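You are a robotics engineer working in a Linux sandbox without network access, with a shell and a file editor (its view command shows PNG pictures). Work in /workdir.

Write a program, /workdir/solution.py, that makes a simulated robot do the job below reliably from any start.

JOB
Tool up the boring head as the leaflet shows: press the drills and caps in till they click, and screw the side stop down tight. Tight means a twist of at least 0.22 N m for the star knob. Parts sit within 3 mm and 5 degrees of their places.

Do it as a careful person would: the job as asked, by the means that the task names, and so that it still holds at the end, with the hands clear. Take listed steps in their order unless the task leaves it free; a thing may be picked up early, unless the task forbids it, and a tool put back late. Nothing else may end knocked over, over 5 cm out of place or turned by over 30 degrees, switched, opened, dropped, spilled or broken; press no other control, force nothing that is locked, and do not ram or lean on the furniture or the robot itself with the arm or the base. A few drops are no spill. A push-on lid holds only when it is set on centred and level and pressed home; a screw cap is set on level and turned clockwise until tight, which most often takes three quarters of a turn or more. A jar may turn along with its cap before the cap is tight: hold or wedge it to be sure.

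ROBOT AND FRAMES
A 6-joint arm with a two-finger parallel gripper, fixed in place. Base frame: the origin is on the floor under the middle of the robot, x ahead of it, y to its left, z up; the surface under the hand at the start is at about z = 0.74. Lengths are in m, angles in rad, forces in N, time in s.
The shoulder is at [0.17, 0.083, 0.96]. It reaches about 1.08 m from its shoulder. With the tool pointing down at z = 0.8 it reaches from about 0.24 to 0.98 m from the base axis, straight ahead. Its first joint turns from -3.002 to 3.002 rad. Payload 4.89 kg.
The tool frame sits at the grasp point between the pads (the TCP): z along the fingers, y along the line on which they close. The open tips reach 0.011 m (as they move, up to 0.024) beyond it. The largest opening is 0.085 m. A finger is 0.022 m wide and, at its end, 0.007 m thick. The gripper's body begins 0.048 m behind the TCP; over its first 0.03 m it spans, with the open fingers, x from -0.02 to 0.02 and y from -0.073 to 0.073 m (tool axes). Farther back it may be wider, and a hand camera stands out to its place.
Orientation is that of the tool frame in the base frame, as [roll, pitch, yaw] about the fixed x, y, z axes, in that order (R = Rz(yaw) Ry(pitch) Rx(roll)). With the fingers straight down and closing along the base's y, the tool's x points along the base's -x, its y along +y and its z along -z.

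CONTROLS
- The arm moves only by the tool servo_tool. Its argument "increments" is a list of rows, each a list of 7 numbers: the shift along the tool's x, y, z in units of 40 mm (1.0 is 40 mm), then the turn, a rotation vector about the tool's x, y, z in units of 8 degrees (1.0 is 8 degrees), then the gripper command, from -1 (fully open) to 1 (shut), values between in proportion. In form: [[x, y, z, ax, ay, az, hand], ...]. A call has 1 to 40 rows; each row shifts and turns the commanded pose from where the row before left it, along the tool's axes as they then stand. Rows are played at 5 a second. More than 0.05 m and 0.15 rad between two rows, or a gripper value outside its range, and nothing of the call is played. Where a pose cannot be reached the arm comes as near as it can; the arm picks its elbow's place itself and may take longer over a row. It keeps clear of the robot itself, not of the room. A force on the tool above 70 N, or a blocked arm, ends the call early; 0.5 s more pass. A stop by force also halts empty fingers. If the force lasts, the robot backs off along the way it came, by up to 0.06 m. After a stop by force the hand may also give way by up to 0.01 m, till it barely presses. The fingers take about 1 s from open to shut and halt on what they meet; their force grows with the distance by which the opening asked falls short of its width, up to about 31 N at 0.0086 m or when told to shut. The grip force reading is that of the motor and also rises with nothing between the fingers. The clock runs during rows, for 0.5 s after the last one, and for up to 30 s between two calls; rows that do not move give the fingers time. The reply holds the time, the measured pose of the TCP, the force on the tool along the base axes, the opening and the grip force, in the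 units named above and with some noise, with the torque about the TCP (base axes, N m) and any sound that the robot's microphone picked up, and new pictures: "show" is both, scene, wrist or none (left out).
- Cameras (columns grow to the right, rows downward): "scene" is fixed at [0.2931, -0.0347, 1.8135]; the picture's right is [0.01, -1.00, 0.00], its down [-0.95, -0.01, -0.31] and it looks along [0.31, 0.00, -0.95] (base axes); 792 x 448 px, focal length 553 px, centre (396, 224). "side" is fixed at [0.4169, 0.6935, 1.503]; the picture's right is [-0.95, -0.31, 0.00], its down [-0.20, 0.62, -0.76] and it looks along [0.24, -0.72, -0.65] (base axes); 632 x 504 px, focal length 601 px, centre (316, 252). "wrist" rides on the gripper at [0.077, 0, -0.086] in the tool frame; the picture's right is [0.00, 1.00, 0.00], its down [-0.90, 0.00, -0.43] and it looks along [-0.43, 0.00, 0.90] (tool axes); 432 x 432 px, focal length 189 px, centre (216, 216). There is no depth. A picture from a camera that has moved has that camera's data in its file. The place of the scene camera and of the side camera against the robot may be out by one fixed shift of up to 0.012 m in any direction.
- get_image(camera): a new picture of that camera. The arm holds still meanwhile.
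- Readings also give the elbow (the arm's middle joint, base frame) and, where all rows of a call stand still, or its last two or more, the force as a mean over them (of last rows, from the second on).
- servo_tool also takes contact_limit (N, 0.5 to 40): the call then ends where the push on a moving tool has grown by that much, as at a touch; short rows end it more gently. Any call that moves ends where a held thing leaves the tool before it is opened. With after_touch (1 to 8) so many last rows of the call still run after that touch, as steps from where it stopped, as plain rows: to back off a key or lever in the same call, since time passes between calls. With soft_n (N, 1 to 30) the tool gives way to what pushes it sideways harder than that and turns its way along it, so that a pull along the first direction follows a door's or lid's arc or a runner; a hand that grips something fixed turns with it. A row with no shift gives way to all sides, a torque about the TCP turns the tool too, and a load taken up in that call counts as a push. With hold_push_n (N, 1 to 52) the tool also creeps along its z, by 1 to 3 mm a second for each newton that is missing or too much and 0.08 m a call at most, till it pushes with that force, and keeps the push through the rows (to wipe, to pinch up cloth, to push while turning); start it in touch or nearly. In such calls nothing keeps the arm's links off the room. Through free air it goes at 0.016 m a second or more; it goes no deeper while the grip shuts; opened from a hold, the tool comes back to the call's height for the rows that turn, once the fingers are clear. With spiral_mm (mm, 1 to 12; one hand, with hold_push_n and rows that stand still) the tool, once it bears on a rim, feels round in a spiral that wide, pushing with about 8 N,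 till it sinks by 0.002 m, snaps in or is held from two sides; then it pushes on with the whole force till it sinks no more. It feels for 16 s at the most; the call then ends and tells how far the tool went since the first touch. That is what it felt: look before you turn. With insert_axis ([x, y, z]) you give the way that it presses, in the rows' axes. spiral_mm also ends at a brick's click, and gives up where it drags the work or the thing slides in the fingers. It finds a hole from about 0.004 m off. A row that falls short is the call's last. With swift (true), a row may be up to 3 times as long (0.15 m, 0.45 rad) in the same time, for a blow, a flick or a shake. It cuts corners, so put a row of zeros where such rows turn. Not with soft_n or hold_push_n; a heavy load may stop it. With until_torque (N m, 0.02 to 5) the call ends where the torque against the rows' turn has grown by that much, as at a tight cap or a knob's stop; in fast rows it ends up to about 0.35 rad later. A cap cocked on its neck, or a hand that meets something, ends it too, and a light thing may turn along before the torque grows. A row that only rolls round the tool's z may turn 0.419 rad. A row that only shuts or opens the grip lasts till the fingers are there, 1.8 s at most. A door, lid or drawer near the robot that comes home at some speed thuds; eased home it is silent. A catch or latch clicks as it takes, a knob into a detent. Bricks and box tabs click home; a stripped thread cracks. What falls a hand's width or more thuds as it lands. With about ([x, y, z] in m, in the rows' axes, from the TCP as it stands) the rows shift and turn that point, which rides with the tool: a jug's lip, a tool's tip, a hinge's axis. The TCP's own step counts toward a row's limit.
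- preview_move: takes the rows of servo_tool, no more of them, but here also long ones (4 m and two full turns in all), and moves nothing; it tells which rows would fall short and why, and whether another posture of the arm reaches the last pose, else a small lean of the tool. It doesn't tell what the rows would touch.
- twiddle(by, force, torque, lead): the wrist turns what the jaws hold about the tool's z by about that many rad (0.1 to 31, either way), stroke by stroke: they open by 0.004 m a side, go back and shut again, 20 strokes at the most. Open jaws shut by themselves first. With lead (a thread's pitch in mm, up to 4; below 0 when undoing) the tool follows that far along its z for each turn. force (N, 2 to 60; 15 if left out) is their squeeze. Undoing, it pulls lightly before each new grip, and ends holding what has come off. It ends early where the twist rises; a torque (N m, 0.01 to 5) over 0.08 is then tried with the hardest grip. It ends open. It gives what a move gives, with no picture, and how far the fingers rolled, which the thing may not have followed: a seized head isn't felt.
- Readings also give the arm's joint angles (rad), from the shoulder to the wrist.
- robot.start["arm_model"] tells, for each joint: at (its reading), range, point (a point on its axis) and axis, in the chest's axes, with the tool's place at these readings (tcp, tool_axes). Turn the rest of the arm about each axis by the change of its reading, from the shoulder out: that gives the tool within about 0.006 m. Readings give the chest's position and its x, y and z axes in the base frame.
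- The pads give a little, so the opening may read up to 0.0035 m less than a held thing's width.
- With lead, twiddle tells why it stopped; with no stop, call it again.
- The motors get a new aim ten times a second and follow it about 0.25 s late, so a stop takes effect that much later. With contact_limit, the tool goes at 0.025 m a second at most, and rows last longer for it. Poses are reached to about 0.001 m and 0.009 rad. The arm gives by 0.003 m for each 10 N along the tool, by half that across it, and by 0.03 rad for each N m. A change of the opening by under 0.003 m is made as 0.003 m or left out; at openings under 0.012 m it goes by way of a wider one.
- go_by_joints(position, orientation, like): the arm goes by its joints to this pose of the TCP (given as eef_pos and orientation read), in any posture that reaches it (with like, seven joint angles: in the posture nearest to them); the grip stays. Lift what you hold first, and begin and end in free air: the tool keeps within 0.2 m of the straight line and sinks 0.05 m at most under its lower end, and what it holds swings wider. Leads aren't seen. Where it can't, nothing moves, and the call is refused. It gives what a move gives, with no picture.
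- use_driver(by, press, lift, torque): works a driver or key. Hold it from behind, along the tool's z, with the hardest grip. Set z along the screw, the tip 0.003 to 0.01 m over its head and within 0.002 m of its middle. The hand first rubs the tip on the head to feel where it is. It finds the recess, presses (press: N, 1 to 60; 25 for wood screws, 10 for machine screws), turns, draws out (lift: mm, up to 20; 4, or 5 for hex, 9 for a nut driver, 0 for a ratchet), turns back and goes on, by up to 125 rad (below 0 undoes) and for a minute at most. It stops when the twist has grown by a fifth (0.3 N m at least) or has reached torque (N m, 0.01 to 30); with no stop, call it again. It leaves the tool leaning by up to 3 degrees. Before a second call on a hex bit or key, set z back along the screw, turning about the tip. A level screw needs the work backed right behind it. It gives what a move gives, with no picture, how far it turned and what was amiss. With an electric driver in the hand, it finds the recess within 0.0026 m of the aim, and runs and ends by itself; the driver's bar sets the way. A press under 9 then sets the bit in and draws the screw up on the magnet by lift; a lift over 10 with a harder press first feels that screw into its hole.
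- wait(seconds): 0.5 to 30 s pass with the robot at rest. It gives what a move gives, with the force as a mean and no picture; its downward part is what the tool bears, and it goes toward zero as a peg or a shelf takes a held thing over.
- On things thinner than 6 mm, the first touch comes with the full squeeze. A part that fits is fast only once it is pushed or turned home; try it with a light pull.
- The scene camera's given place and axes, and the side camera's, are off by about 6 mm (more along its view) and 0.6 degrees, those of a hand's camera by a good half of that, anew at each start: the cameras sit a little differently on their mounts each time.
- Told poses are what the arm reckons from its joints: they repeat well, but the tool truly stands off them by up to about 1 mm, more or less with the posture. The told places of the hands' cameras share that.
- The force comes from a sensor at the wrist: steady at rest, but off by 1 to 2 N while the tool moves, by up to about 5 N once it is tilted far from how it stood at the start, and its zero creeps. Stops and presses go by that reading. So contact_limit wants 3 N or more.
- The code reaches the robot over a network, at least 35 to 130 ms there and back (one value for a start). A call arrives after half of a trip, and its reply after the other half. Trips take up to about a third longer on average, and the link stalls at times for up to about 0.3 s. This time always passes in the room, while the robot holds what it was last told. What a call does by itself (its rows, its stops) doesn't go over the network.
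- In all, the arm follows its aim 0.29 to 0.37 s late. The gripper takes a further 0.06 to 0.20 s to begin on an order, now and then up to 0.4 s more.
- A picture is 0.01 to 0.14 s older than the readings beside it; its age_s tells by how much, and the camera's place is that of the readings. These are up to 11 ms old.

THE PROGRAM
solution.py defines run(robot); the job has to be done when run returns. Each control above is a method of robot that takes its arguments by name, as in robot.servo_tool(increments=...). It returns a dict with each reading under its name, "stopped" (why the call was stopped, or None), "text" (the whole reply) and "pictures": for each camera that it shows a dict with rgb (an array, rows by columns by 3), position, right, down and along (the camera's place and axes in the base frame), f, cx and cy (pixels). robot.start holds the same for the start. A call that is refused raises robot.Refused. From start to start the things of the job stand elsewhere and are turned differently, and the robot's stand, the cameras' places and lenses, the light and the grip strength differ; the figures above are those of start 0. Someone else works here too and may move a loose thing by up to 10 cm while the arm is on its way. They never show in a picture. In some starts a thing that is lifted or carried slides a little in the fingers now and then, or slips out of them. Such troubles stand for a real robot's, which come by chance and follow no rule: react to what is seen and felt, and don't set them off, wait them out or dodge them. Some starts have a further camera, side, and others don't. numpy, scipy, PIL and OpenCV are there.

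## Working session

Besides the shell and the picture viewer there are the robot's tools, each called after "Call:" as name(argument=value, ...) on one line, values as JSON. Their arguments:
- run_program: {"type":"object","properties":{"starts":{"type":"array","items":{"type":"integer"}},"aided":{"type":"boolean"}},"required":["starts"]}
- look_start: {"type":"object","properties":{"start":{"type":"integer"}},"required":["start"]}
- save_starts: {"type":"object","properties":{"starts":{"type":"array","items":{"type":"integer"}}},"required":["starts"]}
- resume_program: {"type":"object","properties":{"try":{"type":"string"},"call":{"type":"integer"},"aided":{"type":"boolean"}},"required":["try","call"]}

Start 0 reads:
time: 0.0
eef_pos: [0.4354, -0.2772, 1.0855]
orientation: [3.14, 0.0, -3.14]
wrist_force: [0.0, 0.0, 0.0]
moment: [0.0, 0.0, 0.0]
finger_gap: 0.0853
grip_force: 0.0
joint angles: [-0.927, -0.096, 0.0, 1.808, 1.71, 1.571, -0.929]
elbow: [0.0409, 0.0371, 1.3829]
chest position: [-0.0001, -0.0001, 0.9602]
chest axes: [[1.0, 0.0, 0.0], [0.0, 1.0, 0.0], [0.0, 0.0, 1.0]]
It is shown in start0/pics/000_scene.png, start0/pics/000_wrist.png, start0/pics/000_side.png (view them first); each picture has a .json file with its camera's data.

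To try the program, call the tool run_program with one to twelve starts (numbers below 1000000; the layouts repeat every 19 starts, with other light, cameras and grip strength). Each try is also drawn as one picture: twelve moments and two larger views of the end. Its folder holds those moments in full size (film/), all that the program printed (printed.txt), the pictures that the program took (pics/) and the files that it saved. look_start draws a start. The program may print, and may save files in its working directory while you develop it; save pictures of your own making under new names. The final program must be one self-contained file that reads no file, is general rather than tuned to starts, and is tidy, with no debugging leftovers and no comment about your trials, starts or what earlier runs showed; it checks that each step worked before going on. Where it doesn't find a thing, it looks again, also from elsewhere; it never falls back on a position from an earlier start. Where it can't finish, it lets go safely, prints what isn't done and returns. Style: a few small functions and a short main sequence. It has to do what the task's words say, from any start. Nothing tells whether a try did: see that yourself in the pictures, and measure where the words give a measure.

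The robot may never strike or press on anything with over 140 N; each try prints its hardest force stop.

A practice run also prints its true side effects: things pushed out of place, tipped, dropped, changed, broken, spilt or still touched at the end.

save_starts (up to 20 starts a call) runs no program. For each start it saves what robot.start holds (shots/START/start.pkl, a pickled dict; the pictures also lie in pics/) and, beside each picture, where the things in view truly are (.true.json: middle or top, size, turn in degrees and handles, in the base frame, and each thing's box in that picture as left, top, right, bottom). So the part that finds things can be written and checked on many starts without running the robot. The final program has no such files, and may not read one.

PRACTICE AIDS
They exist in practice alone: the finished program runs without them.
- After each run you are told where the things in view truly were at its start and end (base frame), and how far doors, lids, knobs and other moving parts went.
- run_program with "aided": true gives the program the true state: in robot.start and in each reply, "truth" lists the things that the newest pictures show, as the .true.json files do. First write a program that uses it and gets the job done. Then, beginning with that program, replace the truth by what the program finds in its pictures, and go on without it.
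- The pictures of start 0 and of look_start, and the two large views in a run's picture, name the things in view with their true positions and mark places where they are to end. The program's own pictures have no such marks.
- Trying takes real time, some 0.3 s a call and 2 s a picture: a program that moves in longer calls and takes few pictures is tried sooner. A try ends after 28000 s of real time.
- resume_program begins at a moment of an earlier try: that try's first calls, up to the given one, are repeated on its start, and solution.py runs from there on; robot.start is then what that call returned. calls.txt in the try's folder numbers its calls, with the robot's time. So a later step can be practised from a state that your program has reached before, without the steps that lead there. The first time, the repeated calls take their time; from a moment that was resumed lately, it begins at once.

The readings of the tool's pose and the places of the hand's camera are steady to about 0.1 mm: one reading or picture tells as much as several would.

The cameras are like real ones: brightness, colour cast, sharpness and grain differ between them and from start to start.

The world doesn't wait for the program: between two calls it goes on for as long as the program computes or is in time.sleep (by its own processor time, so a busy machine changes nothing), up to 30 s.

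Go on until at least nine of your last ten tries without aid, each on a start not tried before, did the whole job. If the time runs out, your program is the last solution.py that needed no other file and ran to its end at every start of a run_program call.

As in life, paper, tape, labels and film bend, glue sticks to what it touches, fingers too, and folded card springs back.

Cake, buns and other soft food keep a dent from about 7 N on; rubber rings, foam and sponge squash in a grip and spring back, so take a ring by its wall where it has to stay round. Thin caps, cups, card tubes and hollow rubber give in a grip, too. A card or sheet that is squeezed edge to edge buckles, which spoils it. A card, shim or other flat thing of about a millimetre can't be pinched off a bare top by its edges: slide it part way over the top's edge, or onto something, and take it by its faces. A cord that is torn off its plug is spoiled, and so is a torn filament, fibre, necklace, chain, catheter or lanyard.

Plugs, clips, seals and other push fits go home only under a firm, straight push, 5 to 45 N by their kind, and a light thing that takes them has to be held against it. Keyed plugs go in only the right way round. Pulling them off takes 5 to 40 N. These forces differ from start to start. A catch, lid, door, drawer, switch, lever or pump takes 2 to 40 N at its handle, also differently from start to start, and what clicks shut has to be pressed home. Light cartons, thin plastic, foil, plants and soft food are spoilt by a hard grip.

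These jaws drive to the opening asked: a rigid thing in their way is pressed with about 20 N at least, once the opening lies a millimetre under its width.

```bash
cd /workdir && ls -laR . | head -50 && cat start0/pics/*.json
```

```text
.:
total 16
drwxr-xr-x  4 agent agent 4096 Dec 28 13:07 .
drwxr-xr-x 22 root  root  4096 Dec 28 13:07 ..
drwxr-xr-x  2 agent agent 4096 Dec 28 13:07 pics
drwxr-xr-x  3 agent agent 4096 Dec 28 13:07 start0

./pics:
total 8
drwxr-xr-x 2 agent agent 4096 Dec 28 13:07 .
drwxr-xr-x 4 agent agent 4096 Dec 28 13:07 ..

./start0:
total 12
drwxr-xr-x 3 agent agent 4096 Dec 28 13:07 .
drwxr-xr-x 4 agent agent 4096 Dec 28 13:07 ..
drwxr-xr-x 2 agent agent 4096 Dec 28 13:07 pics

./start0/pics:
total 1244
drwxr-xr-x 2 agent agent   4096 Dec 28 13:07 .
drwxr-xr-x 3 agent agent   4096 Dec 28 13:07 ..
-rw-r--r-- 1 agent agent    192 Jan  1  1970 000_scene.json
-rw-r--r-- 1 agent agent 443594 Jan  1  1970 000_scene.png
-rw-r--r-- 1 agent agent    198 Jan  1  1970 000_side.json
-rw-r--r-- 1 agent agent 562428 Jan  1  1970 000_side.png
-rw-r--r-- 1 agent agent    196 Jan  1  1970 000_wrist.json
-rw-r--r-- 1 agent agent 237773 Jan  1  1970 000_wrist.png
{"position": [0.2931, -0.0347, 1.8135], "right": [0.0064, -1.0, 0.0], "down": [-0.951, -0.0061, -0.3092], "along": [0.3091, 0.002, -0.951], "f": 553.4, "cx": 396.0, "cy": 224.0, "age_s": 0.03}{"position": [0.4169, 0.6935, 1.503], "right": [-0.9499, -0.3124, 0.0], "down": [-0.2029, 0.6169, -0.7604], "along": [0.2376, -0.7223, -0.6494], "f": 601.2, "cx": 316.0, "cy": 252.0, "age_s": 0.041}{"position": [0.3587, -0.2782, 1.1721], "right": [-0.0024, 1.0, 0.0027], "down": [0.9037, 0.0009, 0.4283], "along": [0.4283, 0.0035, -0.9037], "f": 189.3, "cx": 216.0, "cy": 216.0, "age_s": 0.039}
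```

View /workdir/start0/pics/000_scene.png

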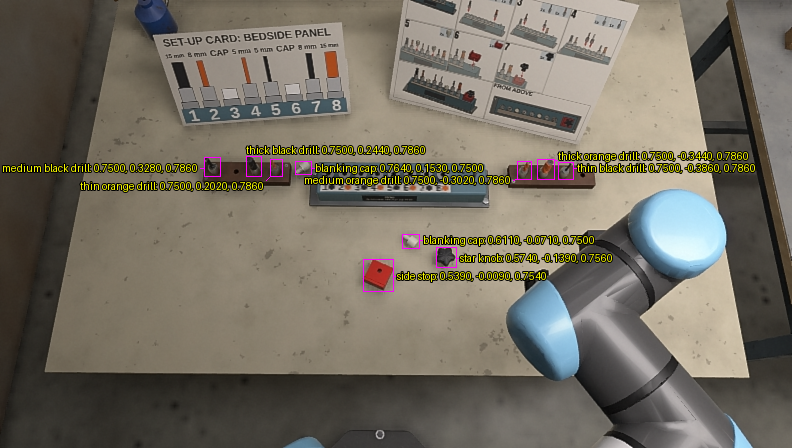

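View /workdir/start0/pics/000_wrist.png

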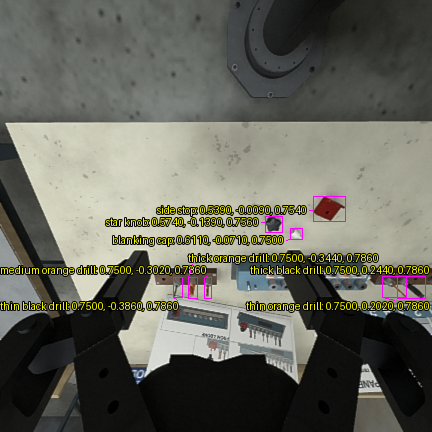

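View /workdir/start0/pics/000_side.png

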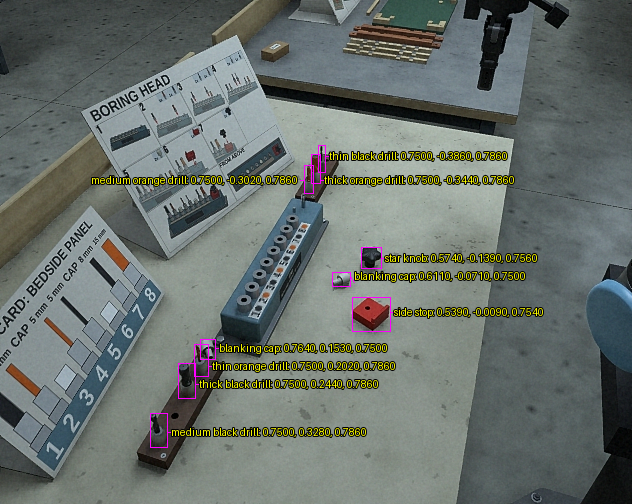

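Call:
save_starts(starts=[0,1,2,3,4,5,6,7,8,9,10,11,12,13,14,15,16,17,18])

```text
shots/0: start.pkl, pics/000_scene.true.json, pics/000_wrist.true.json, pics/000_side.true.json
shots/1: start.pkl, pics/000_scene.true.json, pics/000_wrist.true.json, pics/000_side.true.json
shots/2: start.pkl, pics/000_scene.true.json, pics/000_wrist.true.json, pics/000_side.true.json
shots/3: start.pkl, pics/000_scene.true.json, pics/000_wrist.true.json, pics/000_side.true.json
shots/4: start.pkl, pics/000_scene.true.json, pics/000_wrist.true.json, pics/000_side.true.json
shots/5: start.pkl, pics/000_scene.true.json, pics/000_wrist.true.json, pics/000_side.true.json
shots/6: start.pkl, pics/000_scene.true.json, pics/000_wrist.true.json, pics/000_side.true.json
shots/7: start.pkl, pics/000_scene.true.json, pics/000_wrist.true.json, pics/000_side.true.json
shots/8: start.pkl, pics/000_scene.true.json, pics/000_wrist.true.json, pics/000_side.true.json
shots/9: start.pkl, pics/000_scene.true.json, pics/000_wrist.true.json, pics/000_side.true.json
shots/10: start.pkl, pics/000_scene.true.json, pics/000_wrist.true.json, pics/000_side.true.json
shots/11: start.pkl, pics/000_scene.true.json, pics/000_wrist.true.json, pics/000_side.true.json
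shots/12: start.pkl, pics/000_scene.true.json, pics/000_wrist.true.json, pics/000_side.true.json
shots/13: start.pkl, pics/000_scene.true.json, pics/000_wrist.true.json, pics/000_side.true.json
shots/14: start.pkl, pics/000_scene.true.json, pics/000_wrist.true.json, pics/000_side.true.json
shots/15: start.pkl, pics/000_scene.true.json, pics/000_wrist.true.json, pics/000_side.true.json
shots/16: start.pkl, pics/000_scene.true.json, pics/000_wrist.true.json, pics/000_side.true.json
shots/17: start.pkl, pics/000_scene.true.json, pics/000_wrist.true.json, pics/000_side.true.json
shots/18: start.pkl, pics/000_scene.true.json, pics/000_wrist.true.json, pics/000_side.true.json
```

```bash
cd /workdir && ls -R shots | head -40; nproc; free -g; python3 -c "import cv2,scipy,numpy,sys;print(cv2.__version__,scipy.__version__,numpy.__version__,sys.version)"; pip list 2>/dev/null
```

```text
shots:
0
1
10
11
12
13
14
15
16
17
18
2
3
4
5
6
7
8
9

shots/0:
pics
start.pkl

shots/0/pics:
000_scene.json
000_scene.png
000_scene.true.json
000_side.json
000_side.png
000_side.true.json
000_wrist.json
000_wrist.png
000_wrist.true.json

shots/1:
pics
start.pkl

2
               total        used        free      shared  buff/cache   available
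Mem:               3           0           3           0           0           3
Swap:              0           0           0
4.12.0 1.16.1 2.3.5 3.13.15 (main, Aug  5 2026, 12:25:43) [GCC 15.3.0]
```

```bash
cd /workdir && python3 -c "
import pickle,json
s=pickle.load(open('shots/0/start.pkl','rb'))
for k,v in s.items():
    if k=='pictures':
        for c,p in v.items(): print(c,{a:(b if a!='rgb' else b.shape) for a,b in p.items()})
    else: print(k,v)
"; cat shots/0/pics/000_scene.true.json
```

```text
stopped None
text time: 0.0
eef_pos: [0.4354, -0.2772, 1.0855]
orientation: [3.14, 0.0, -3.14]
wrist_force: [0.0, 0.0, 0.0]
moment: [0.0, 0.0, 0.0]
finger_gap: 0.0853
grip_force: 0.0
joint angles: [-0.927, -0.096, 0.0, 1.808, 1.71, 1.571, -0.929]
elbow: [0.0409, 0.0371, 1.3829]
chest position: [-0.0001, -0.0001, 0.9602]
chest axes: [[1.0, 0.0, 0.0], [0.0, 1.0, 0.0], [0.0, 0.0, 1.0]]
time 0.0
eef_pos [0.4354, -0.2772, 1.0855]
orientation [3.14, 0.0, -3.14]
wrist_force [0.0, 0.0, 0.0]
moment [0.0, 0.0, 0.0]
finger_gap 0.0853
grip_force 0.0
joint angles [-0.927, -0.096, 0.0, 1.808, 1.71, 1.571, -0.929]
elbow [0.0409, 0.0371, 1.3829]
chest position [-0.0001, -0.0001, 0.9602]
chest axes [[1.0, 0.0, 0.0], [0.0, 1.0, 0.0], [0.0, 0.0, 1.0]]
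scene {'position': array([ 0.2931, -0.0347,  1.8135]), 'right': array([ 0.0064, -1.    ,  0.    ]), 'down': array([-0.951 , -0.0061, -0.3092]), 'along': array([ 0.3091,  0.002 , -0.951 ]), 'f': 553.4, 'cx': 396.0, 'cy': 224.0, 'age_s': 0.03, 'rgb': (448, 792, 3)}
wrist {'position': array([ 0.3587, -0.2782,  1.1721]), 'right': array([-0.0024,  1.    ,  0.0027]), 'down': array([9.037e-01, 9.000e-04, 4.283e-01]), 'along': array([ 0.4283,  0.0035, -0.9037]), 'f': 189.3, 'cx': 216.0, 'cy': 216.0, 'age_s': 0.039, 'rgb': (432, 432, 3)}
side {'position': array([0.4169, 0.6935, 1.503 ]), 'right': array([-0.9499, -0.3124,  0.    ]), 'down': array([-0.2029,  0.6169, -0.7604]), 'along': array([ 0.2376, -0.7223, -0.6494]), 'f': 601.2, 'cx': 316.0, 'cy': 252.0, 'age_s': 0.041, 'rgb': (504, 632, 3)}
arm_model {'at': [-0.92729, -0.09582, 0.0, 1.80816, 1.71042, 1.57045, -0.92904], 'range': [[-2.96706, 2.96706], [-1.65806, 1.95477], [0.0, 0.0], [0.03491, 2.86234], [-1.15192, 4.76475], [-2.96706, 2.96706], [-3.05433, 3.05433]], 'point': [[0.06, 0.0, 0.0], [0.1704, 0.0828, 0.0], [0.1704, 0.0828, 0.0], [0.0412, 0.0367, 0.4231], [0.2741, -0.2737, 0.3677], [0.3757, -0.1975, 0.3677], [0.4356, -0.2774, 0.2675]], 'axis': [[0.0, 0.0, 1.0], [0.8, 0.6, 0.0], [0.0, 0.0, 0.0], [0.8, 0.6, 0.0], [-0.8, -0.6, 0.0], [-0.6, 0.8, 0.0019], [-0.0009, 0.0018, -1.0]], 'slides': [False, False, False, False, False, False, False], 'tcp': [0.4354, -0.2771, 0.1255], 'tool_axes': [[-1.0, -0.0018, 0.0009], [-0.0018, 1.0, 0.0018], [-0.0009, 0.0018, -1.0]]}
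{"time_s": 0.0, "things": [{"name": "side stop", "centre": [0.539, -0.009, 0.754], "size": [0.046, 0.044, 0.028], "yaw": -24.0, "tilt": 0, "foot_top_z": [0.74, 0.768], "box": [363, 259, 393, 291]}, {"name": "thick black drill", "centre": [0.75, 0.244, 0.786], "size": [0.019, 0.019, 0.078], "yaw": -90.0, "tilt": 0, "foot_top_z": [0.747, 0.825], "box": [246, 156, 261, 176]}, {"name": "medium orange drill", "centre": [0.75, -0.302, 0.786], "size": [0.019, 0.019, 0.078], "yaw": -90.0, "tilt": 0, "foot_top_z": [0.747, 0.825], "box": [517, 161, 531, 179]}, {"name": "blanking cap", "centre": [0.764, 0.153, 0.75], "size": [0.02, 0.02, 0.032], "yaw": 39.0, "tilt": 90, "foot_top_z": [0.738, 0.762], "box": [295, 161, 311, 174]}, {"name": "thin orange drill", "centre": [0.75, 0.202, 0.786], "size": [0.019, 0.019, 0.078], "yaw": -90.0, "tilt": 0, "foot_top_z": [0.747, 0.825], "box": [270, 159, 282, 176]}, {"name": "thin black drill", "centre": [0.75, -0.386, 0.786], "size": [0.019, 0.019, 0.078], "yaw": -90.0, "tilt": 0, "foot_top_z": [0.747, 0.825], "box": [558, 162, 573, 179]}, {"name": "blanking cap", "centre": [0.611, -0.071, 0.75], "size": [0.02, 0.02, 0.032], "yaw": 56.0, "tilt": 90, "foot_top_z": [0.74, 0.76], "box": [402, 234, 419, 248]}, {"name": "medium black drill", "centre": [0.75, 0.328, 0.786], "size": [0.019, 0.019, 0.078], "yaw": -90.0, "tilt": 0, "foot_top_z": [0.747, 0.825], "box": [204, 157, 220, 176]}, {"name": "thick orange drill", "centre": [0.75, -0.344, 0.786], "size": [0.019, 0.019, 0.078], "yaw": -90.0, "tilt": 0, "foot_top_z": [0.747, 0.825], "box": [537, 159, 554, 179]}, {"name": "star knob", "centre": [0.574, -0.139, 0.756], "size": [0.038, 0.036, 0.032], "yaw": 132.0, "tilt": 0, "foot_top_z": [0.74, 0.772], "box": [436, 247, 456, 267]}]}
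```

```bash
cd /workdir && mkdir -p v && python3 -c "
import cv2,numpy as np
for g in range(0,19,6):
    ims=[]
    for i in range(g,g+6):
        if i>18: ims.append(np.zeros((448,792,3),np.uint8)); continue
        im=cv2.imread(f'shots/{i}/pics/000_scene.png'); print(i,im.shape)
        im=cv2.resize(im,(792,448))
        cv2.putText(im,str(i),(5,30),0,1,(0,255,255),2); ims.append(im)
    cv2.imwrite(f'v/scenes{g}.png',np.vstack([np.hstack(ims[k:k+2]) for k in (0,2,4)]))
"
```

```text
0 (448, 792, 3)
1 (448, 792, 3)
2 (448, 792, 3)
3 (448, 792, 3)
4 (448, 792, 3)
5 (448, 792, 3)
6 (448, 792, 3)
7 (448, 792, 3)
8 (448, 792, 3)
9 (448, 792, 3)
10 (448, 792, 3)
11 (448, 792, 3)
12 (448, 792, 3)
13 (448, 792, 3)
14 (448, 792, 3)
15 (448, 792, 3)
16 (448, 792, 3)
17 (448, 792, 3)
18 (448, 792, 3)
```

View /workdir/v/scenes0.png

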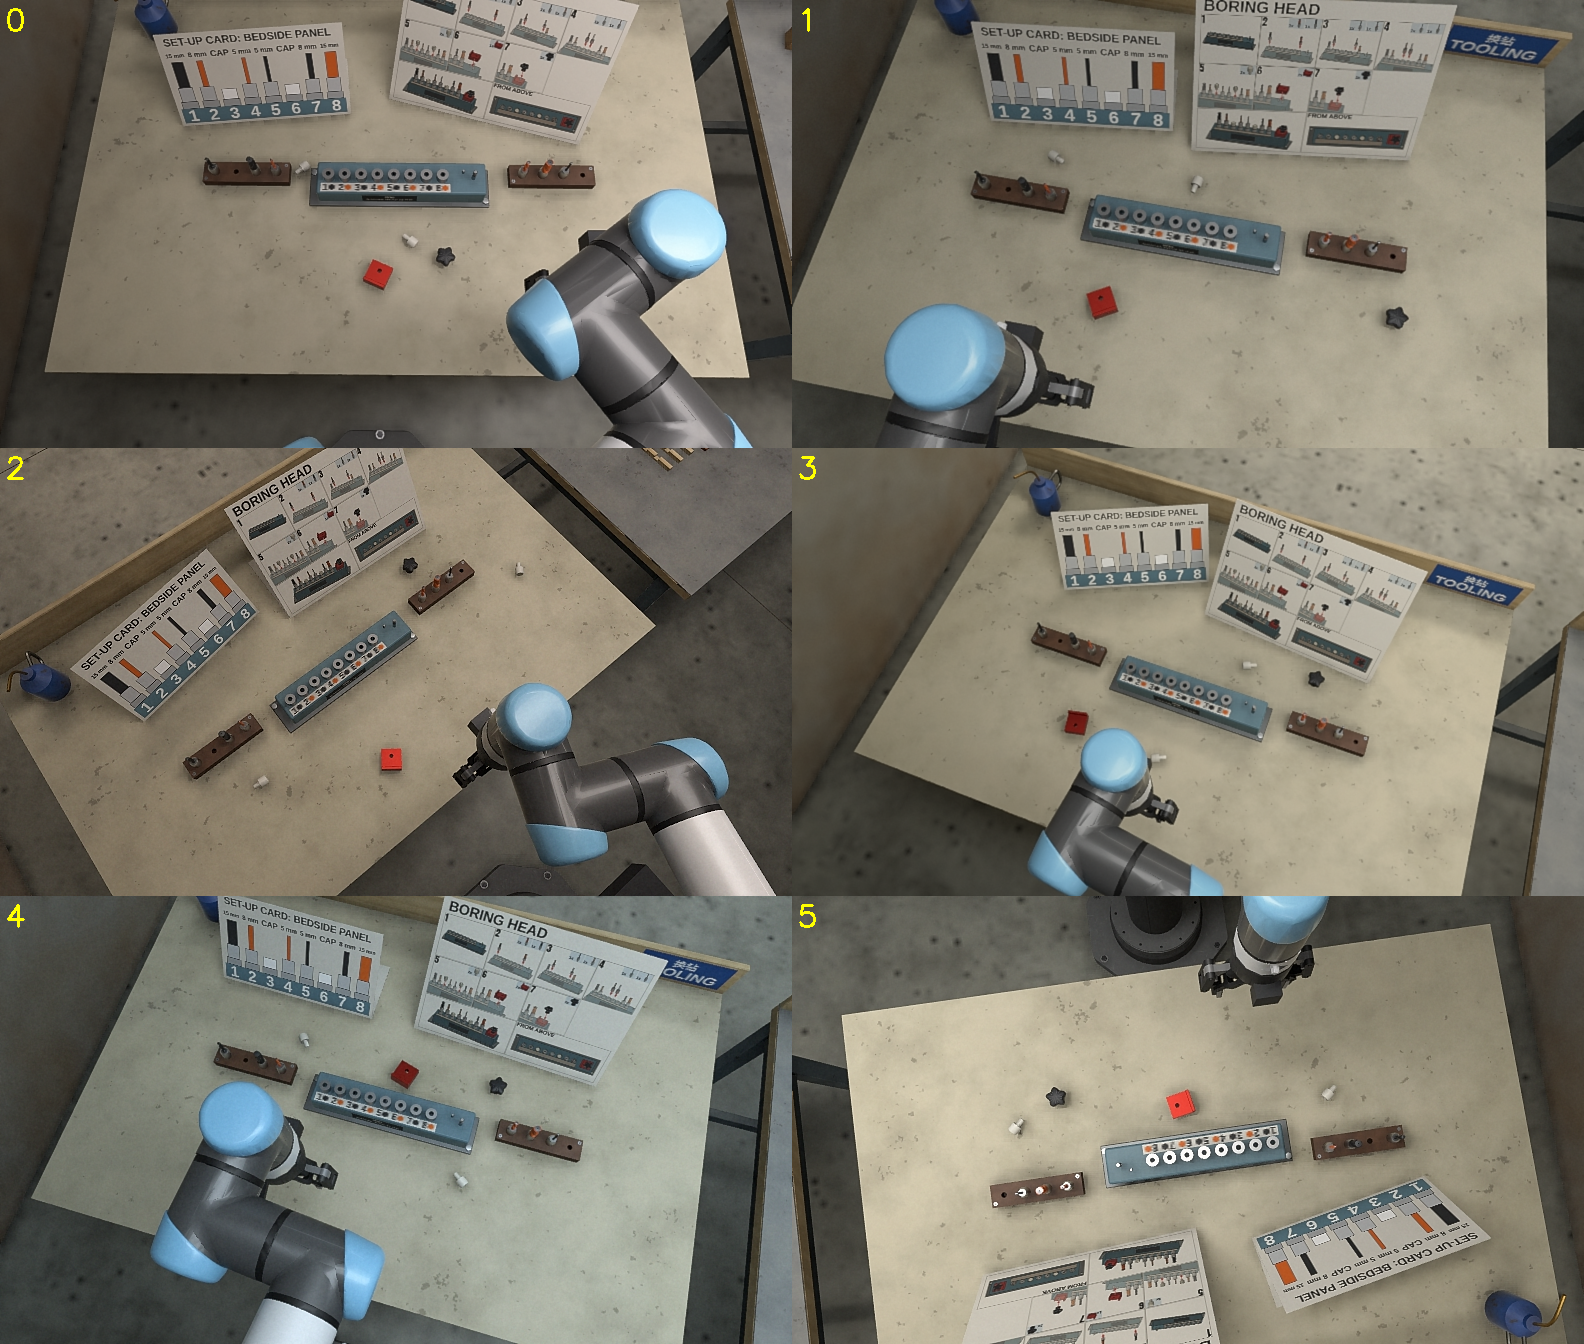

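View /workdir/v/scenes6.png

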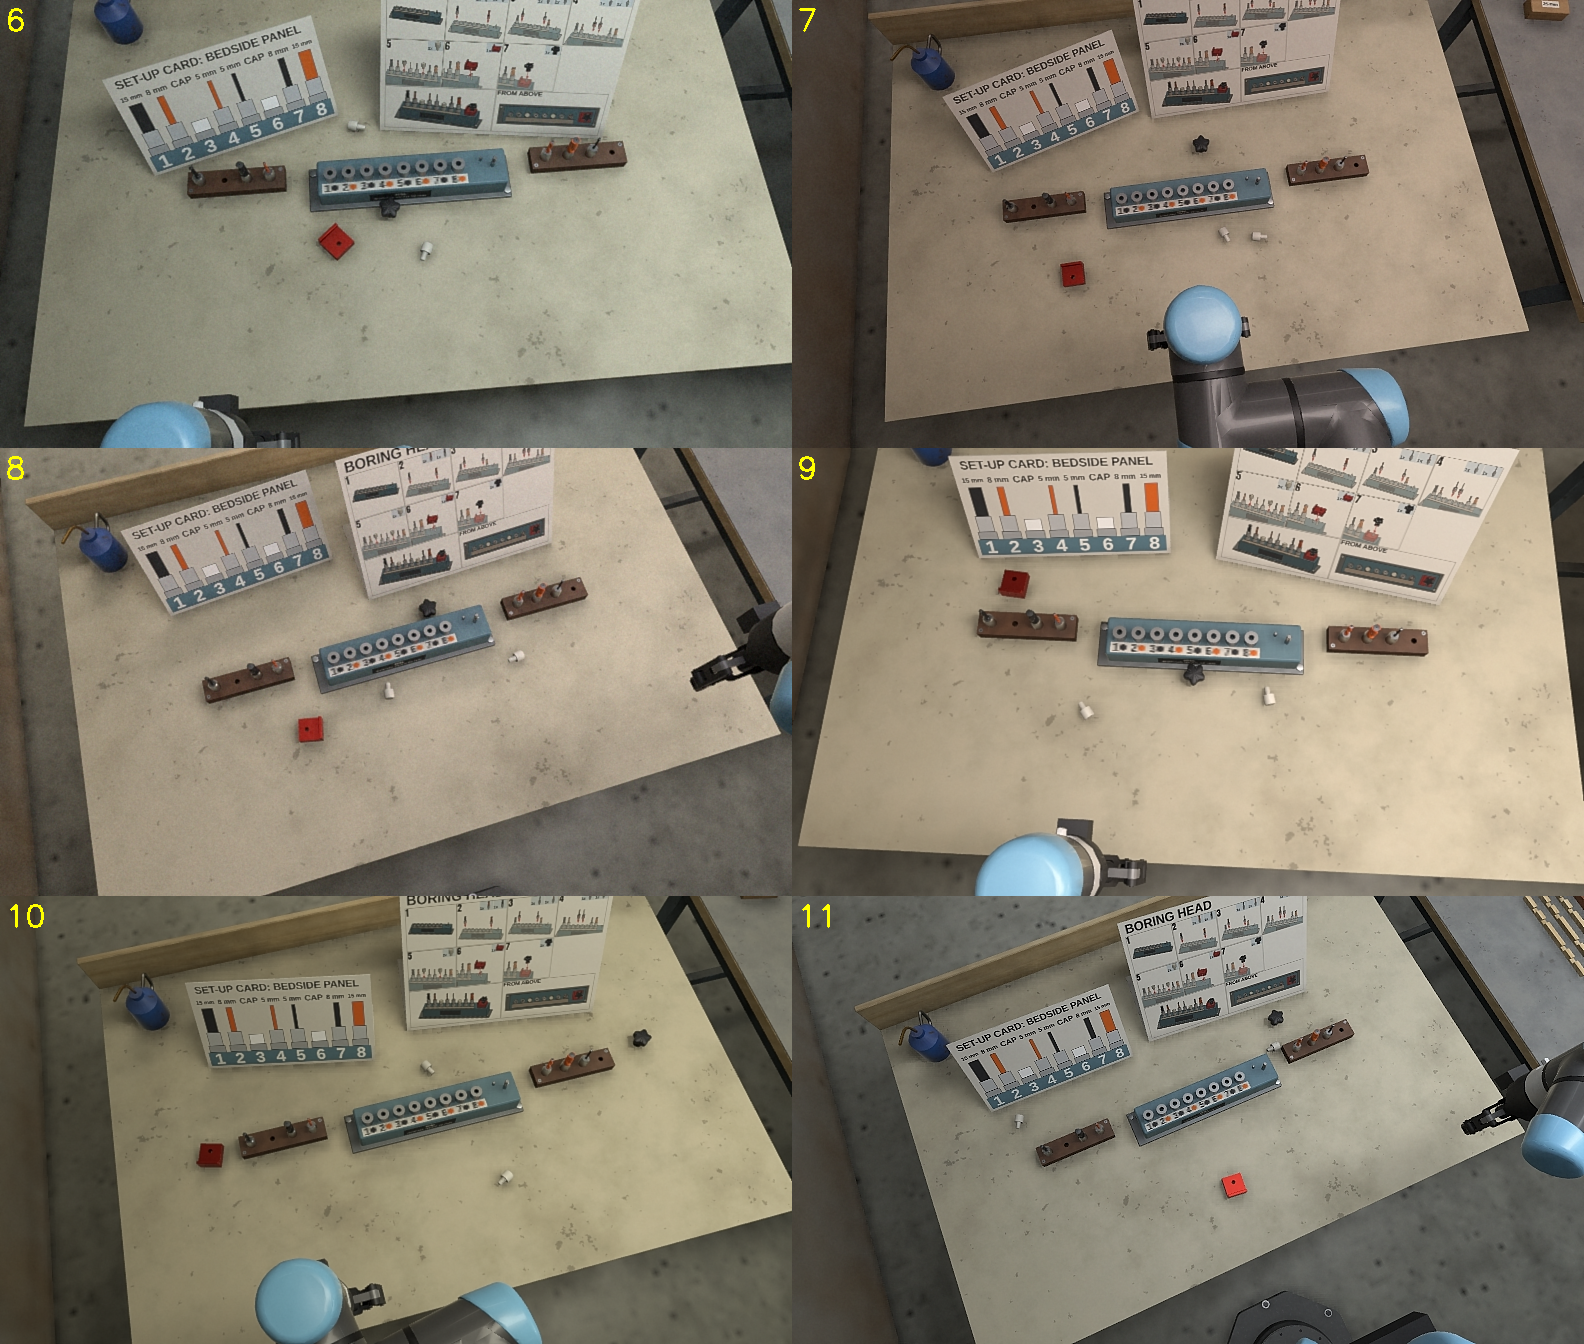

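View /workdir/v/scenes12.png

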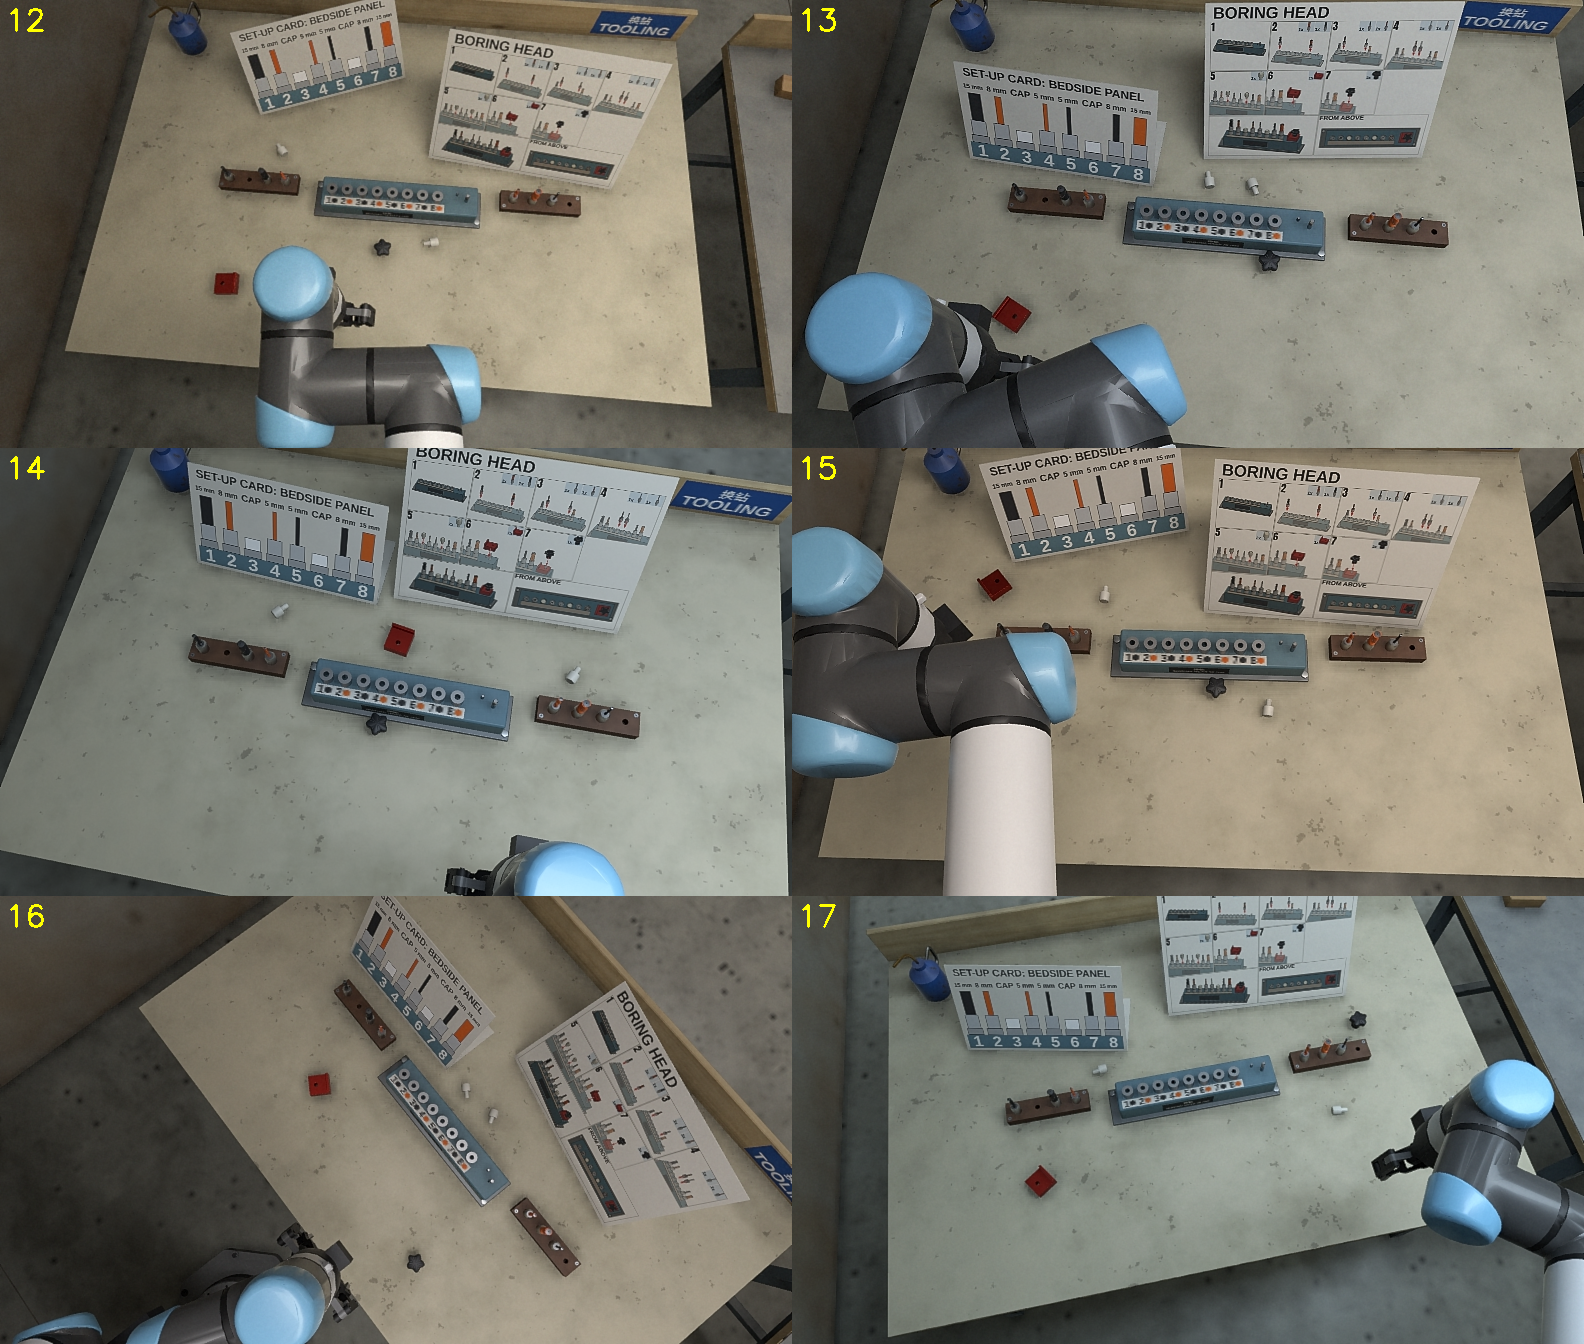

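```bash
cd /workdir && python3 -c "
import pickle,json,numpy as np
for i in range(19):
    s=pickle.load(open(f'shots/{i}/start.pkl','rb'))
    print('---',i,s['eef_pos'],s['orientation'],s['joint angles'],list(s['pictures']),s['chest position'])
    for c,p in s['pictures'].items(): print('   ',c,p['position'],p['along'],p['f'],p['rgb'].shape)
    T={}
    for c in s['pictures']:
        for t in json.load(open(f'shots/{i}/pics/000_{c}.true.json'))['things']:
            T[(t['name'],tuple(t['centre']))]=t
    for k in sorted(T): t=T[k]; print('  ',t['name'],t['centre'],t['yaw'],t['tilt'],t['foot_top_z'])
" > v/truth.txt; head -90 v/truth.txt; grep -E "cap|stop|knob" v/truth.txt | sort | awk '{print}' 
```

```text
--- 0 [0.4354, -0.2772, 1.0855] [3.14, 0.0, -3.14] [-0.927, -0.096, 0.0, 1.808, 1.71, 1.571, -0.929] ['scene', 'wrist', 'side'] [-0.0001, -0.0001, 0.9602]
    scene [ 0.2931 -0.0347  1.8135] [ 0.3091  0.002  -0.951 ] 553.4 (448, 792, 3)
    wrist [ 0.3587 -0.2782  1.1721] [ 0.4283  0.0035 -0.9037] 189.3 (432, 432, 3)
    side [0.4169 0.6935 1.503 ] [ 0.2376 -0.7223 -0.6494] 601.2 (504, 632, 3)
   blanking cap [0.611, -0.071, 0.75] 56.0 90 [0.74, 0.76]
   blanking cap [0.764, 0.153, 0.75] 39.0 90 [0.738, 0.762]
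   medium black drill [0.75, 0.328, 0.786] -90.0 0 [0.747, 0.825]
   medium orange drill [0.75, -0.302, 0.786] -90.0 0 [0.747, 0.825]
   side stop [0.539, -0.009, 0.754] -24.0 0 [0.74, 0.768]
   star knob [0.574, -0.139, 0.756] 132.0 0 [0.74, 0.772]
   thick black drill [0.75, 0.244, 0.786] -90.0 0 [0.747, 0.825]
   thick orange drill [0.75, -0.344, 0.786] -90.0 0 [0.747, 0.825]
   thin black drill [0.75, -0.386, 0.786] -90.0 0 [0.747, 0.825]
   thin orange drill [0.75, 0.202, 0.786] -90.0 0 [0.747, 0.825]
--- 1 [0.5489, 0.1088, 1.0901] [-3.14, 0.0, -3.14] [-0.051, -0.012, 0.0, 1.717, 1.705, 1.573, -0.052] ['scene', 'wrist', 'side'] [-0.0001, 0.0002, 0.9601]
    scene [ 0.5238 -0.082   1.8239] [ 0.3268  0.0585 -0.9433] 615.4 (448, 792, 3)
    wrist [0.4728 0.1095 1.1769] [ 0.4309 -0.0023 -0.9024] 189.3 (432, 432, 3)
    side [0.451  0.4891 1.6395] [ 0.4488 -0.4714 -0.7592] 673.1 (504, 632, 3)
   blanking cap [0.978, -0.006, 0.75] -123.0 90 [0.74, 0.76]
   blanking cap [0.984, 0.267, 0.75] -115.0 90 [0.74, 0.76]
   medium black drill [0.9, 0.378, 0.786] -90.0 0 [0.747, 0.825]
   medium orange drill [0.9, -0.252, 0.786] -90.0 0 [0.747, 0.825]
   side stop [0.725, 0.116, 0.754] 30.0 0 [0.74, 0.768]
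   star knob [0.791, -0.392, 0.756] 76.0 0 [0.74, 0.772]
   thick black drill [0.9, 0.294, 0.786] -90.0 0 [0.747, 0.825]
   thick orange drill [0.9, -0.294, 0.786] -90.0 0 [0.747, 0.825]
   thin black drill [0.9, -0.336, 0.786] -90.0 0 [0.747, 0.825]
   thin orange drill [0.9, 0.252, 0.786] -90.0 0 [0.747, 0.825]
--- 2 [0.516, -0.0538, 1.0475] [3.141, -0.002, 3.141] [-0.414, -0.098, 0.0, 1.909, 1.81, 1.571, -0.414] ['scene', 'wrist', 'side'] [0.0001, -0.0, 0.96]
    scene [0.517  0.1523 1.887 ] [ 0.251  -0.1985 -0.9474] 509.8 (448, 792, 3)
    wrist [ 0.4387 -0.0534  1.1341] [ 0.4287  0.0013 -0.9035] 189.3 (432, 432, 3)
    side [0.4596 0.7424 1.4485] [ 0.3504 -0.7375 -0.5773] 535.4 (504, 632, 3)
   blanking cap [0.783, 0.297, 0.75] 87.0 90 [0.74, 0.76]
   blanking cap [0.819, -0.5, 0.75] -3.0 90 [0.74, 0.76]
   medium black drill [0.9, 0.378, 0.786] -90.0 0 [0.747, 0.825]
   medium orange drill [0.9, -0.252, 0.786] -90.0 0 [0.747, 0.825]
   side stop [0.646, 0.045, 0.754] -37.0 0 [0.74, 0.768]
   star knob [0.99, -0.286, 0.756] 169.0 0 [0.74, 0.772]
   thick black drill [0.9, 0.294, 0.786] -90.0 0 [0.747, 0.825]
   thick orange drill [0.9, -0.294, 0.786] -90.0 0 [0.747, 0.825]
   thin black drill [0.9, -0.336, 0.786] -90.0 0 [0.747, 0.825]
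   thin orange drill [0.9, 0.252, 0.786] -90.0 0 [0.747, 0.825]
--- 3 [0.5554, 0.0752, 1.0716] [-3.14, 0.0, 3.14] [-0.119, -0.007, 0.0, 1.761, 1.756, 1.573, -0.117] ['scene', 'wrist', 'side'] [0.0, 0.0002, 0.9599]
    scene [ 0.3922 -0.0782  2.0655] [ 0.366   0.1363 -0.9206] 615.4 (448, 792, 3)
    wrist [0.4789 0.0757 1.1579] [ 0.4306 -0.0032 -0.9025] 189.3 (432, 432, 3)
    side [0.3525 0.4892 1.5741] [ 0.5411 -0.3474 -0.7659] 634.0 (504, 632, 3)
   blanking cap [0.72, 0.115, 0.75] -63.0 90 [0.74, 0.76]
   blanking cap [1.0, -0.002, 0.75] -80.0 90 [0.74, 0.76]
   medium black drill [0.9, 0.478, 0.786] -90.0 0 [0.747, 0.825]
   medium orange drill [0.9, -0.152, 0.786] -90.0 0 [0.747, 0.825]
   side stop [0.73, 0.318, 0.754] -168.0 0 [0.74, 0.768]
   star knob [1.013, -0.157, 0.756] 13.0 0 [0.74, 0.772]
   thick black drill [0.9, 0.394, 0.786] -90.0 0 [0.747, 0.825]
   thick orange drill [0.9, -0.194, 0.786] -90.0 0 [0.747, 0.825]
   thin black drill [0.9, -0.236, 0.786] -90.0 0 [0.747, 0.825]
   thin orange drill [0.9, 0.352, 0.786] -90.0 0 [0.747, 0.825]
--- 4 [0.5528, 0.0907, 1.0432] [-3.142, 0.0, 3.142] [-0.089, 0.009, 0.0, 1.819, 1.829, 1.571, -0.089] ['scene', 'wrist', 'side'] [-0.0001, 0.0001, 0.9599]
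    scene [ 0.4465 -0.1011  1.8322] [ 0.2723  0.0775 -0.9591] 529.0 (448, 792, 3)
    wrist [0.476  0.0915 1.1299] [ 0.4317 -0.0013 -0.902 ] 189.3 (432, 432, 3)
    side [0.313  0.6257 1.5497] [ 0.4601 -0.5857 -0.6673] 570.6 (504, 632, 3)
   blanking cap [0.675, -0.175, 0.75] 55.0 90 [0.74, 0.76]
   blanking cap [0.884, 0.231, 0.75] -141.0 90 [0.74, 0.76]
   medium black drill [0.8, 0.378, 0.786] -90.0 0 [0.747, 0.825]
   medium orange drill [0.8, -0.252, 0.786] -90.0 0 [0.747, 0.825]
   side stop [0.868, -0.005, 0.754] -17.0 0 [0.74, 0.768]
   star knob [0.892, -0.205, 0.756] 93.0 0 [0.74, 0.772]
   thick black drill [0.8, 0.294, 0.786] -90.0 0 [0.747, 0.825]
   thick orange drill [0.8, -0.294, 0.786] -90.0 0 [0.747, 0.825]
   thin black drill [0.8, -0.336, 0.786] -90.0 0 [0.747, 0.825]
   thin orange drill [0.8, 0.252, 0.786] -90.0 0 [0.747, 0.825]
--- 5 [0.5513, 0.1009, 1.0766] [3.141, 0.0, -3.141] [-0.068, -0.007, 0.0, 1.749, 1.742, 1.571, -0.068] ['scene', 'wrist', 'side'] [0.0001, -0.0001, 0.96]
    scene [ 0.7705 -0.0274  1.8592] [-0.0622  0.0092 -0.998 ] 559.6 (448, 792, 3)
    wrist [0.4743 0.1018 1.1631] [ 0.43   -0.0011 -0.9028] 189.3 (432, 432, 3)
    side [ 0.2912 -0.8488  1.8014] [ 0.3717  0.608  -0.7015] 692.4 (504, 632, 3)
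   blanking cap [0.67, -0.339, 0.75] -178.0 90 [0.74, 0.76]
   blanking cap [0.694, 0.277, 0.75] 128.0 90 [0.74, 0.76]
   medium black drill [0.8, 0.378, 0.786] -90.0 0 [0.747, 0.825]
   medium orange drill [0.8, -0.252, 0.786] -90.0 0 [0.747, 0.825]
   side stop [0.676, -0.017, 0.754] -79.0 0 [0.74, 0.768]
   star knob [0.627, -0.253, 0.756] -158.0 0 [0.74, 0.772]
   thick black drill [0.8, 0.294, 0.786] -90.0 0 [0.747, 0.825]
   thick orange drill [0.8, -0.294, 0.786] -90.0 0 [0.747, 0.825]
   thin black drill [0.8, -0.336, 0.786] -90.0 0 [0.747, 0.825]
   thin orange drill [0.8, 0.252, 0.786] -90.0 0 [0.747, 0.825]
--- 6 [0.3837, 0.242, 1.0235] [3.141, 0.0, -3.141] [0.304, -0.227, 0.0, 2.079, 1.852, 1.571, 0.304] ['scene', 'wrist', 'side'] [-0.0, -0.0, 0.96]
    scene [0.377  0.0634 1.7954] [ 0.3372 -0.0257 -0.9411] 615.4 (448, 792, 3)
    wrist [0.3064 0.2419 1.1098] [ 0.4311  0.     -0.9023] 189.3 (432, 432, 3)
    side [0.1927 0.6277 1.4261] [ 0.6128 -0.589  -0.5269] 653.4 (504, 632, 3)
   blanking cap [0.689, -0.016, 0.75] -178.0 90 [0.74, 0.76]
   blanking cap [0.948, 0.09, 0.75] -107.0 90 [0.74, 0.76]
   blanking cap [0.562, 0.641, 0.75] 43.0 90 [0.74, 0.76]
   blanking cap [0.604, -0.148, 0.75] 138.0 90 [0.74, 0.76]
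   blanking cap [0.611, -0.071, 0.75] 56.0 90 [0.74, 0.76]
   blanking cap [0.628, 0.263, 0.75] 12.0 90 [0.74, 0.76]
   blanking cap [0.67, -0.339, 0.75] -178.0 90 [0.74, 0.76]
   blanking cap [0.675, -0.175, 0.75] 55.0 90 [0.74, 0.76]
   blanking cap [0.689, -0.016, 0.75] -178.0 90 [0.74, 0.76]
   blanking cap [0.694, -0.163, 0.75] 119.0 90 [0.74, 0.76]
   blanking cap [0.694, 0.277, 0.75] 128.0 90 [0.74, 0.76]
   blanking cap [0.7, 0.104, 0.75] -8.0 90 [0.74, 0.76]
   blanking cap [0.72, 0.115, 0.75] -63.0 90 [0.74, 0.76]
   blanking cap [0.741, 0.021, 0.75] 127.0 90 [0.74, 0.76]
   blanking cap [0.764, 0.153, 0.75] 39.0 90 [0.738, 0.762]
   blanking cap [0.77, -0.249, 0.75] -98.0 90 [0.74, 0.76]
   blanking cap [0.771, -0.04, 0.75] -113.0 90 [0.74, 0.76]
   blanking cap [0.783, 0.297, 0.75] 87.0 90 [0.74, 0.76]
   blanking cap [0.784, 0.033, 0.75] -160.0 90 [0.74, 0.76]
   blanking cap [0.801, 0.149, 0.75] 38.0 90 [0.74, 0.76]
   blanking cap [0.819, -0.5, 0.75] -3.0 90 [0.74, 0.76]
   blanking cap [0.826, -0.186, 0.75] -14.0 90 [0.74, 0.76]
   blanking cap [0.83, -0.208, 0.75] 82.0 90 [0.74, 0.76]
   blanking cap [0.841, -0.172, 0.75] 27.0 90 [0.74, 0.76]
   blanking cap [0.855, 0.365, 0.75] -39.0 90 [0.74, 0.76]
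   blanking cap [0.865, 0.051, 0.75] -121.0 90 [0.74, 0.76]
   blanking cap [0.874, 0.137, 0.75] 13.0 90 [0.74, 0.76]
   blanking cap [0.878, -0.066, 0.75] -153.0 90 [0.74, 0.76]
   blanking cap [0.884, 0.231, 0.75] -141.0 90 [0.74, 0.76]
   blanking cap [0.9, 0.42, 0.75] 152.0 90 [0.74, 0.76]
   blanking cap [0.935, 0.38, 0.75] 42.0 90 [0.74, 0.76]
   blanking cap [0.939, 0.444, 0.75] -115.0 90 [0.74, 0.76]
   blanking cap [0.948, 0.09, 0.75] -107.0 90 [0.74, 0.76]
   blanking cap [0.967, 0.245, 0.75] -169.0 90 [0.738, 0.762]
   blanking cap [0.97, 0.085, 0.75] -123.0 90 [0.74, 0.76]
   blanking cap [0.978, -0.006, 0.75] -123.0 90 [0.74, 0.76]
   blanking cap [0.978, 0.004, 0.75] -155.0 90 [0.74, 0.76]
   blanking cap [0.984, 0.267, 0.75] -115.0 90 [0.74, 0.76]
   blanking cap [0.994, 0.121, 0.75] -11.0 90 [0.74, 0.76]
   blanking cap [1.0, -0.002, 0.75] -80.0 90 [0.74, 0.76]
   side stop [0.419, 0.804, 0.754] -4.0 0 [0.74, 0.768]
   side stop [0.539, -0.009, 0.754] -24.0 0 [0.74, 0.768]
   side stop [0.562, 0.024, 0.754] -7.0 0 [0.74, 0.768]
   side stop [0.584, 0.459, 0.754] -117.0 0 [0.74, 0.768]
   side stop [0.614, 0.448, 0.754] 95.0 0 [0.74, 0.768]
   side stop [0.646, 0.045, 0.754] -37.0 0 [0.74, 0.768]
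   side stop [0.667, 0.27, 0.754] 78.0 0 [0.74, 0.768]
   side stop [0.676, -0.017, 0.754] -79.0 0 [0.74, 0.768]
   side stop [0.72, 0.139, 0.754] -138.0 0 [0.74, 0.768]
   side stop [0.72, 0.3, 0.754] 149.0 0 [0.74, 0.768]
   side stop [0.725, 0.116, 0.754] 30.0 0 [0.74, 0.768]
   side stop [0.73, 0.318, 0.754] -168.0 0 [0.74, 0.768]
   side stop [0.739, 0.398, 0.754] 125.0 0 [0.74, 0.768]
   side stop [0.743, 0.364, 0.754] -179.0 0 [0.74, 0.768]
   side stop [0.758, 0.076, 0.754] 8.0 0 [0.74, 0.768]
   side stop [0.801, 0.415, 0.754] -15.0 0 [0.74, 0.768]
   side stop [0.834, 0.135, 0.754] 170.0 0 [0.74, 0.768]
   side stop [0.868, -0.005, 0.754] -17.0 0 [0.74, 0.768]
   side stop [1.032, 0.3, 0.754] -6.0 0 [0.74, 0.768]
   star knob [0.574, -0.139, 0.756] 132.0 0 [0.74, 0.772]
   star knob [0.584, 0.354, 0.756] 96.0 0 [0.74, 0.772]
   star knob [0.627, -0.253, 0.756] -158.0 0 [0.74, 0.772]
   star knob [0.65, -0.134, 0.756] 113.0 0 [0.74, 0.772]
   star knob [0.669, 0.142, 0.756] 47.0 0 [0.74, 0.772]
   star knob [0.716, 0.125, 0.756] 172.0 0 [0.74, 0.772]
   star knob [0.717, 0.018, 0.756] 167.0 0 [0.74, 0.772]
   star knob [0.772, 0.04, 0.756] 8.0 1 [0.74, 0.772]
   star knob [0.791, -0.392, 0.756] 76.0 0 [0.74, 0.772]
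   star knob [0.819, -0.04, 0.756] -115.0 0 [0.74, 0.772]
   star knob [0.824, -0.533, 0.756] -20.0 0 [0.74, 0.772]
   star knob [0.843, -0.024, 0.756] 17.0 0 [0.74, 0.772]
   star knob [0.87, -0.039, 0.756] -166.0 0 [0.74, 0.772]
   star knob [0.892, -0.205, 0.756] 93.0 0 [0.74, 0.772]
   star knob [0.894, -0.245, 0.756] 87.0 0 [0.74, 0.772]
   star knob [0.97, -0.352, 0.756] -56.0 0 [0.74, 0.772]
   star knob [0.99, -0.286, 0.756] 169.0 0 [0.74, 0.772]
   star knob [0.995, 0.054, 0.756] 13.0 0 [0.74, 0.772]
   star knob [1.013, -0.157, 0.756] 13.0 0 [0.74, 0.772]
```

Call:
look_start(start=1)

```text
time: 0.0
eef_pos: [0.5489, 0.1088, 1.0901]
orientation: [-3.14, 0.0, -3.14]
wrist_force: [0.0, 0.0, 0.0]
moment: [0.0, 0.0, 0.0]
finger_gap: 0.0853
grip_force: 0.0
joint angles: [-0.051, -0.012, 0.0, 1.717, 1.705, 1.573, -0.052]
elbow: [0.055, 0.0069, 1.3849]
chest position: [-0.0001, 0.0002, 0.9601]
chest axes: [[1.0, -0.0002, 0.0], [0.0002, 1.0, 0.0], [0.0, 0.0, 1.0]]
pictures: runs/002_start1/pics/000_scene.png, runs/002_start1/pics/000_wrist.png, runs/002_start1/pics/000_side.png
```

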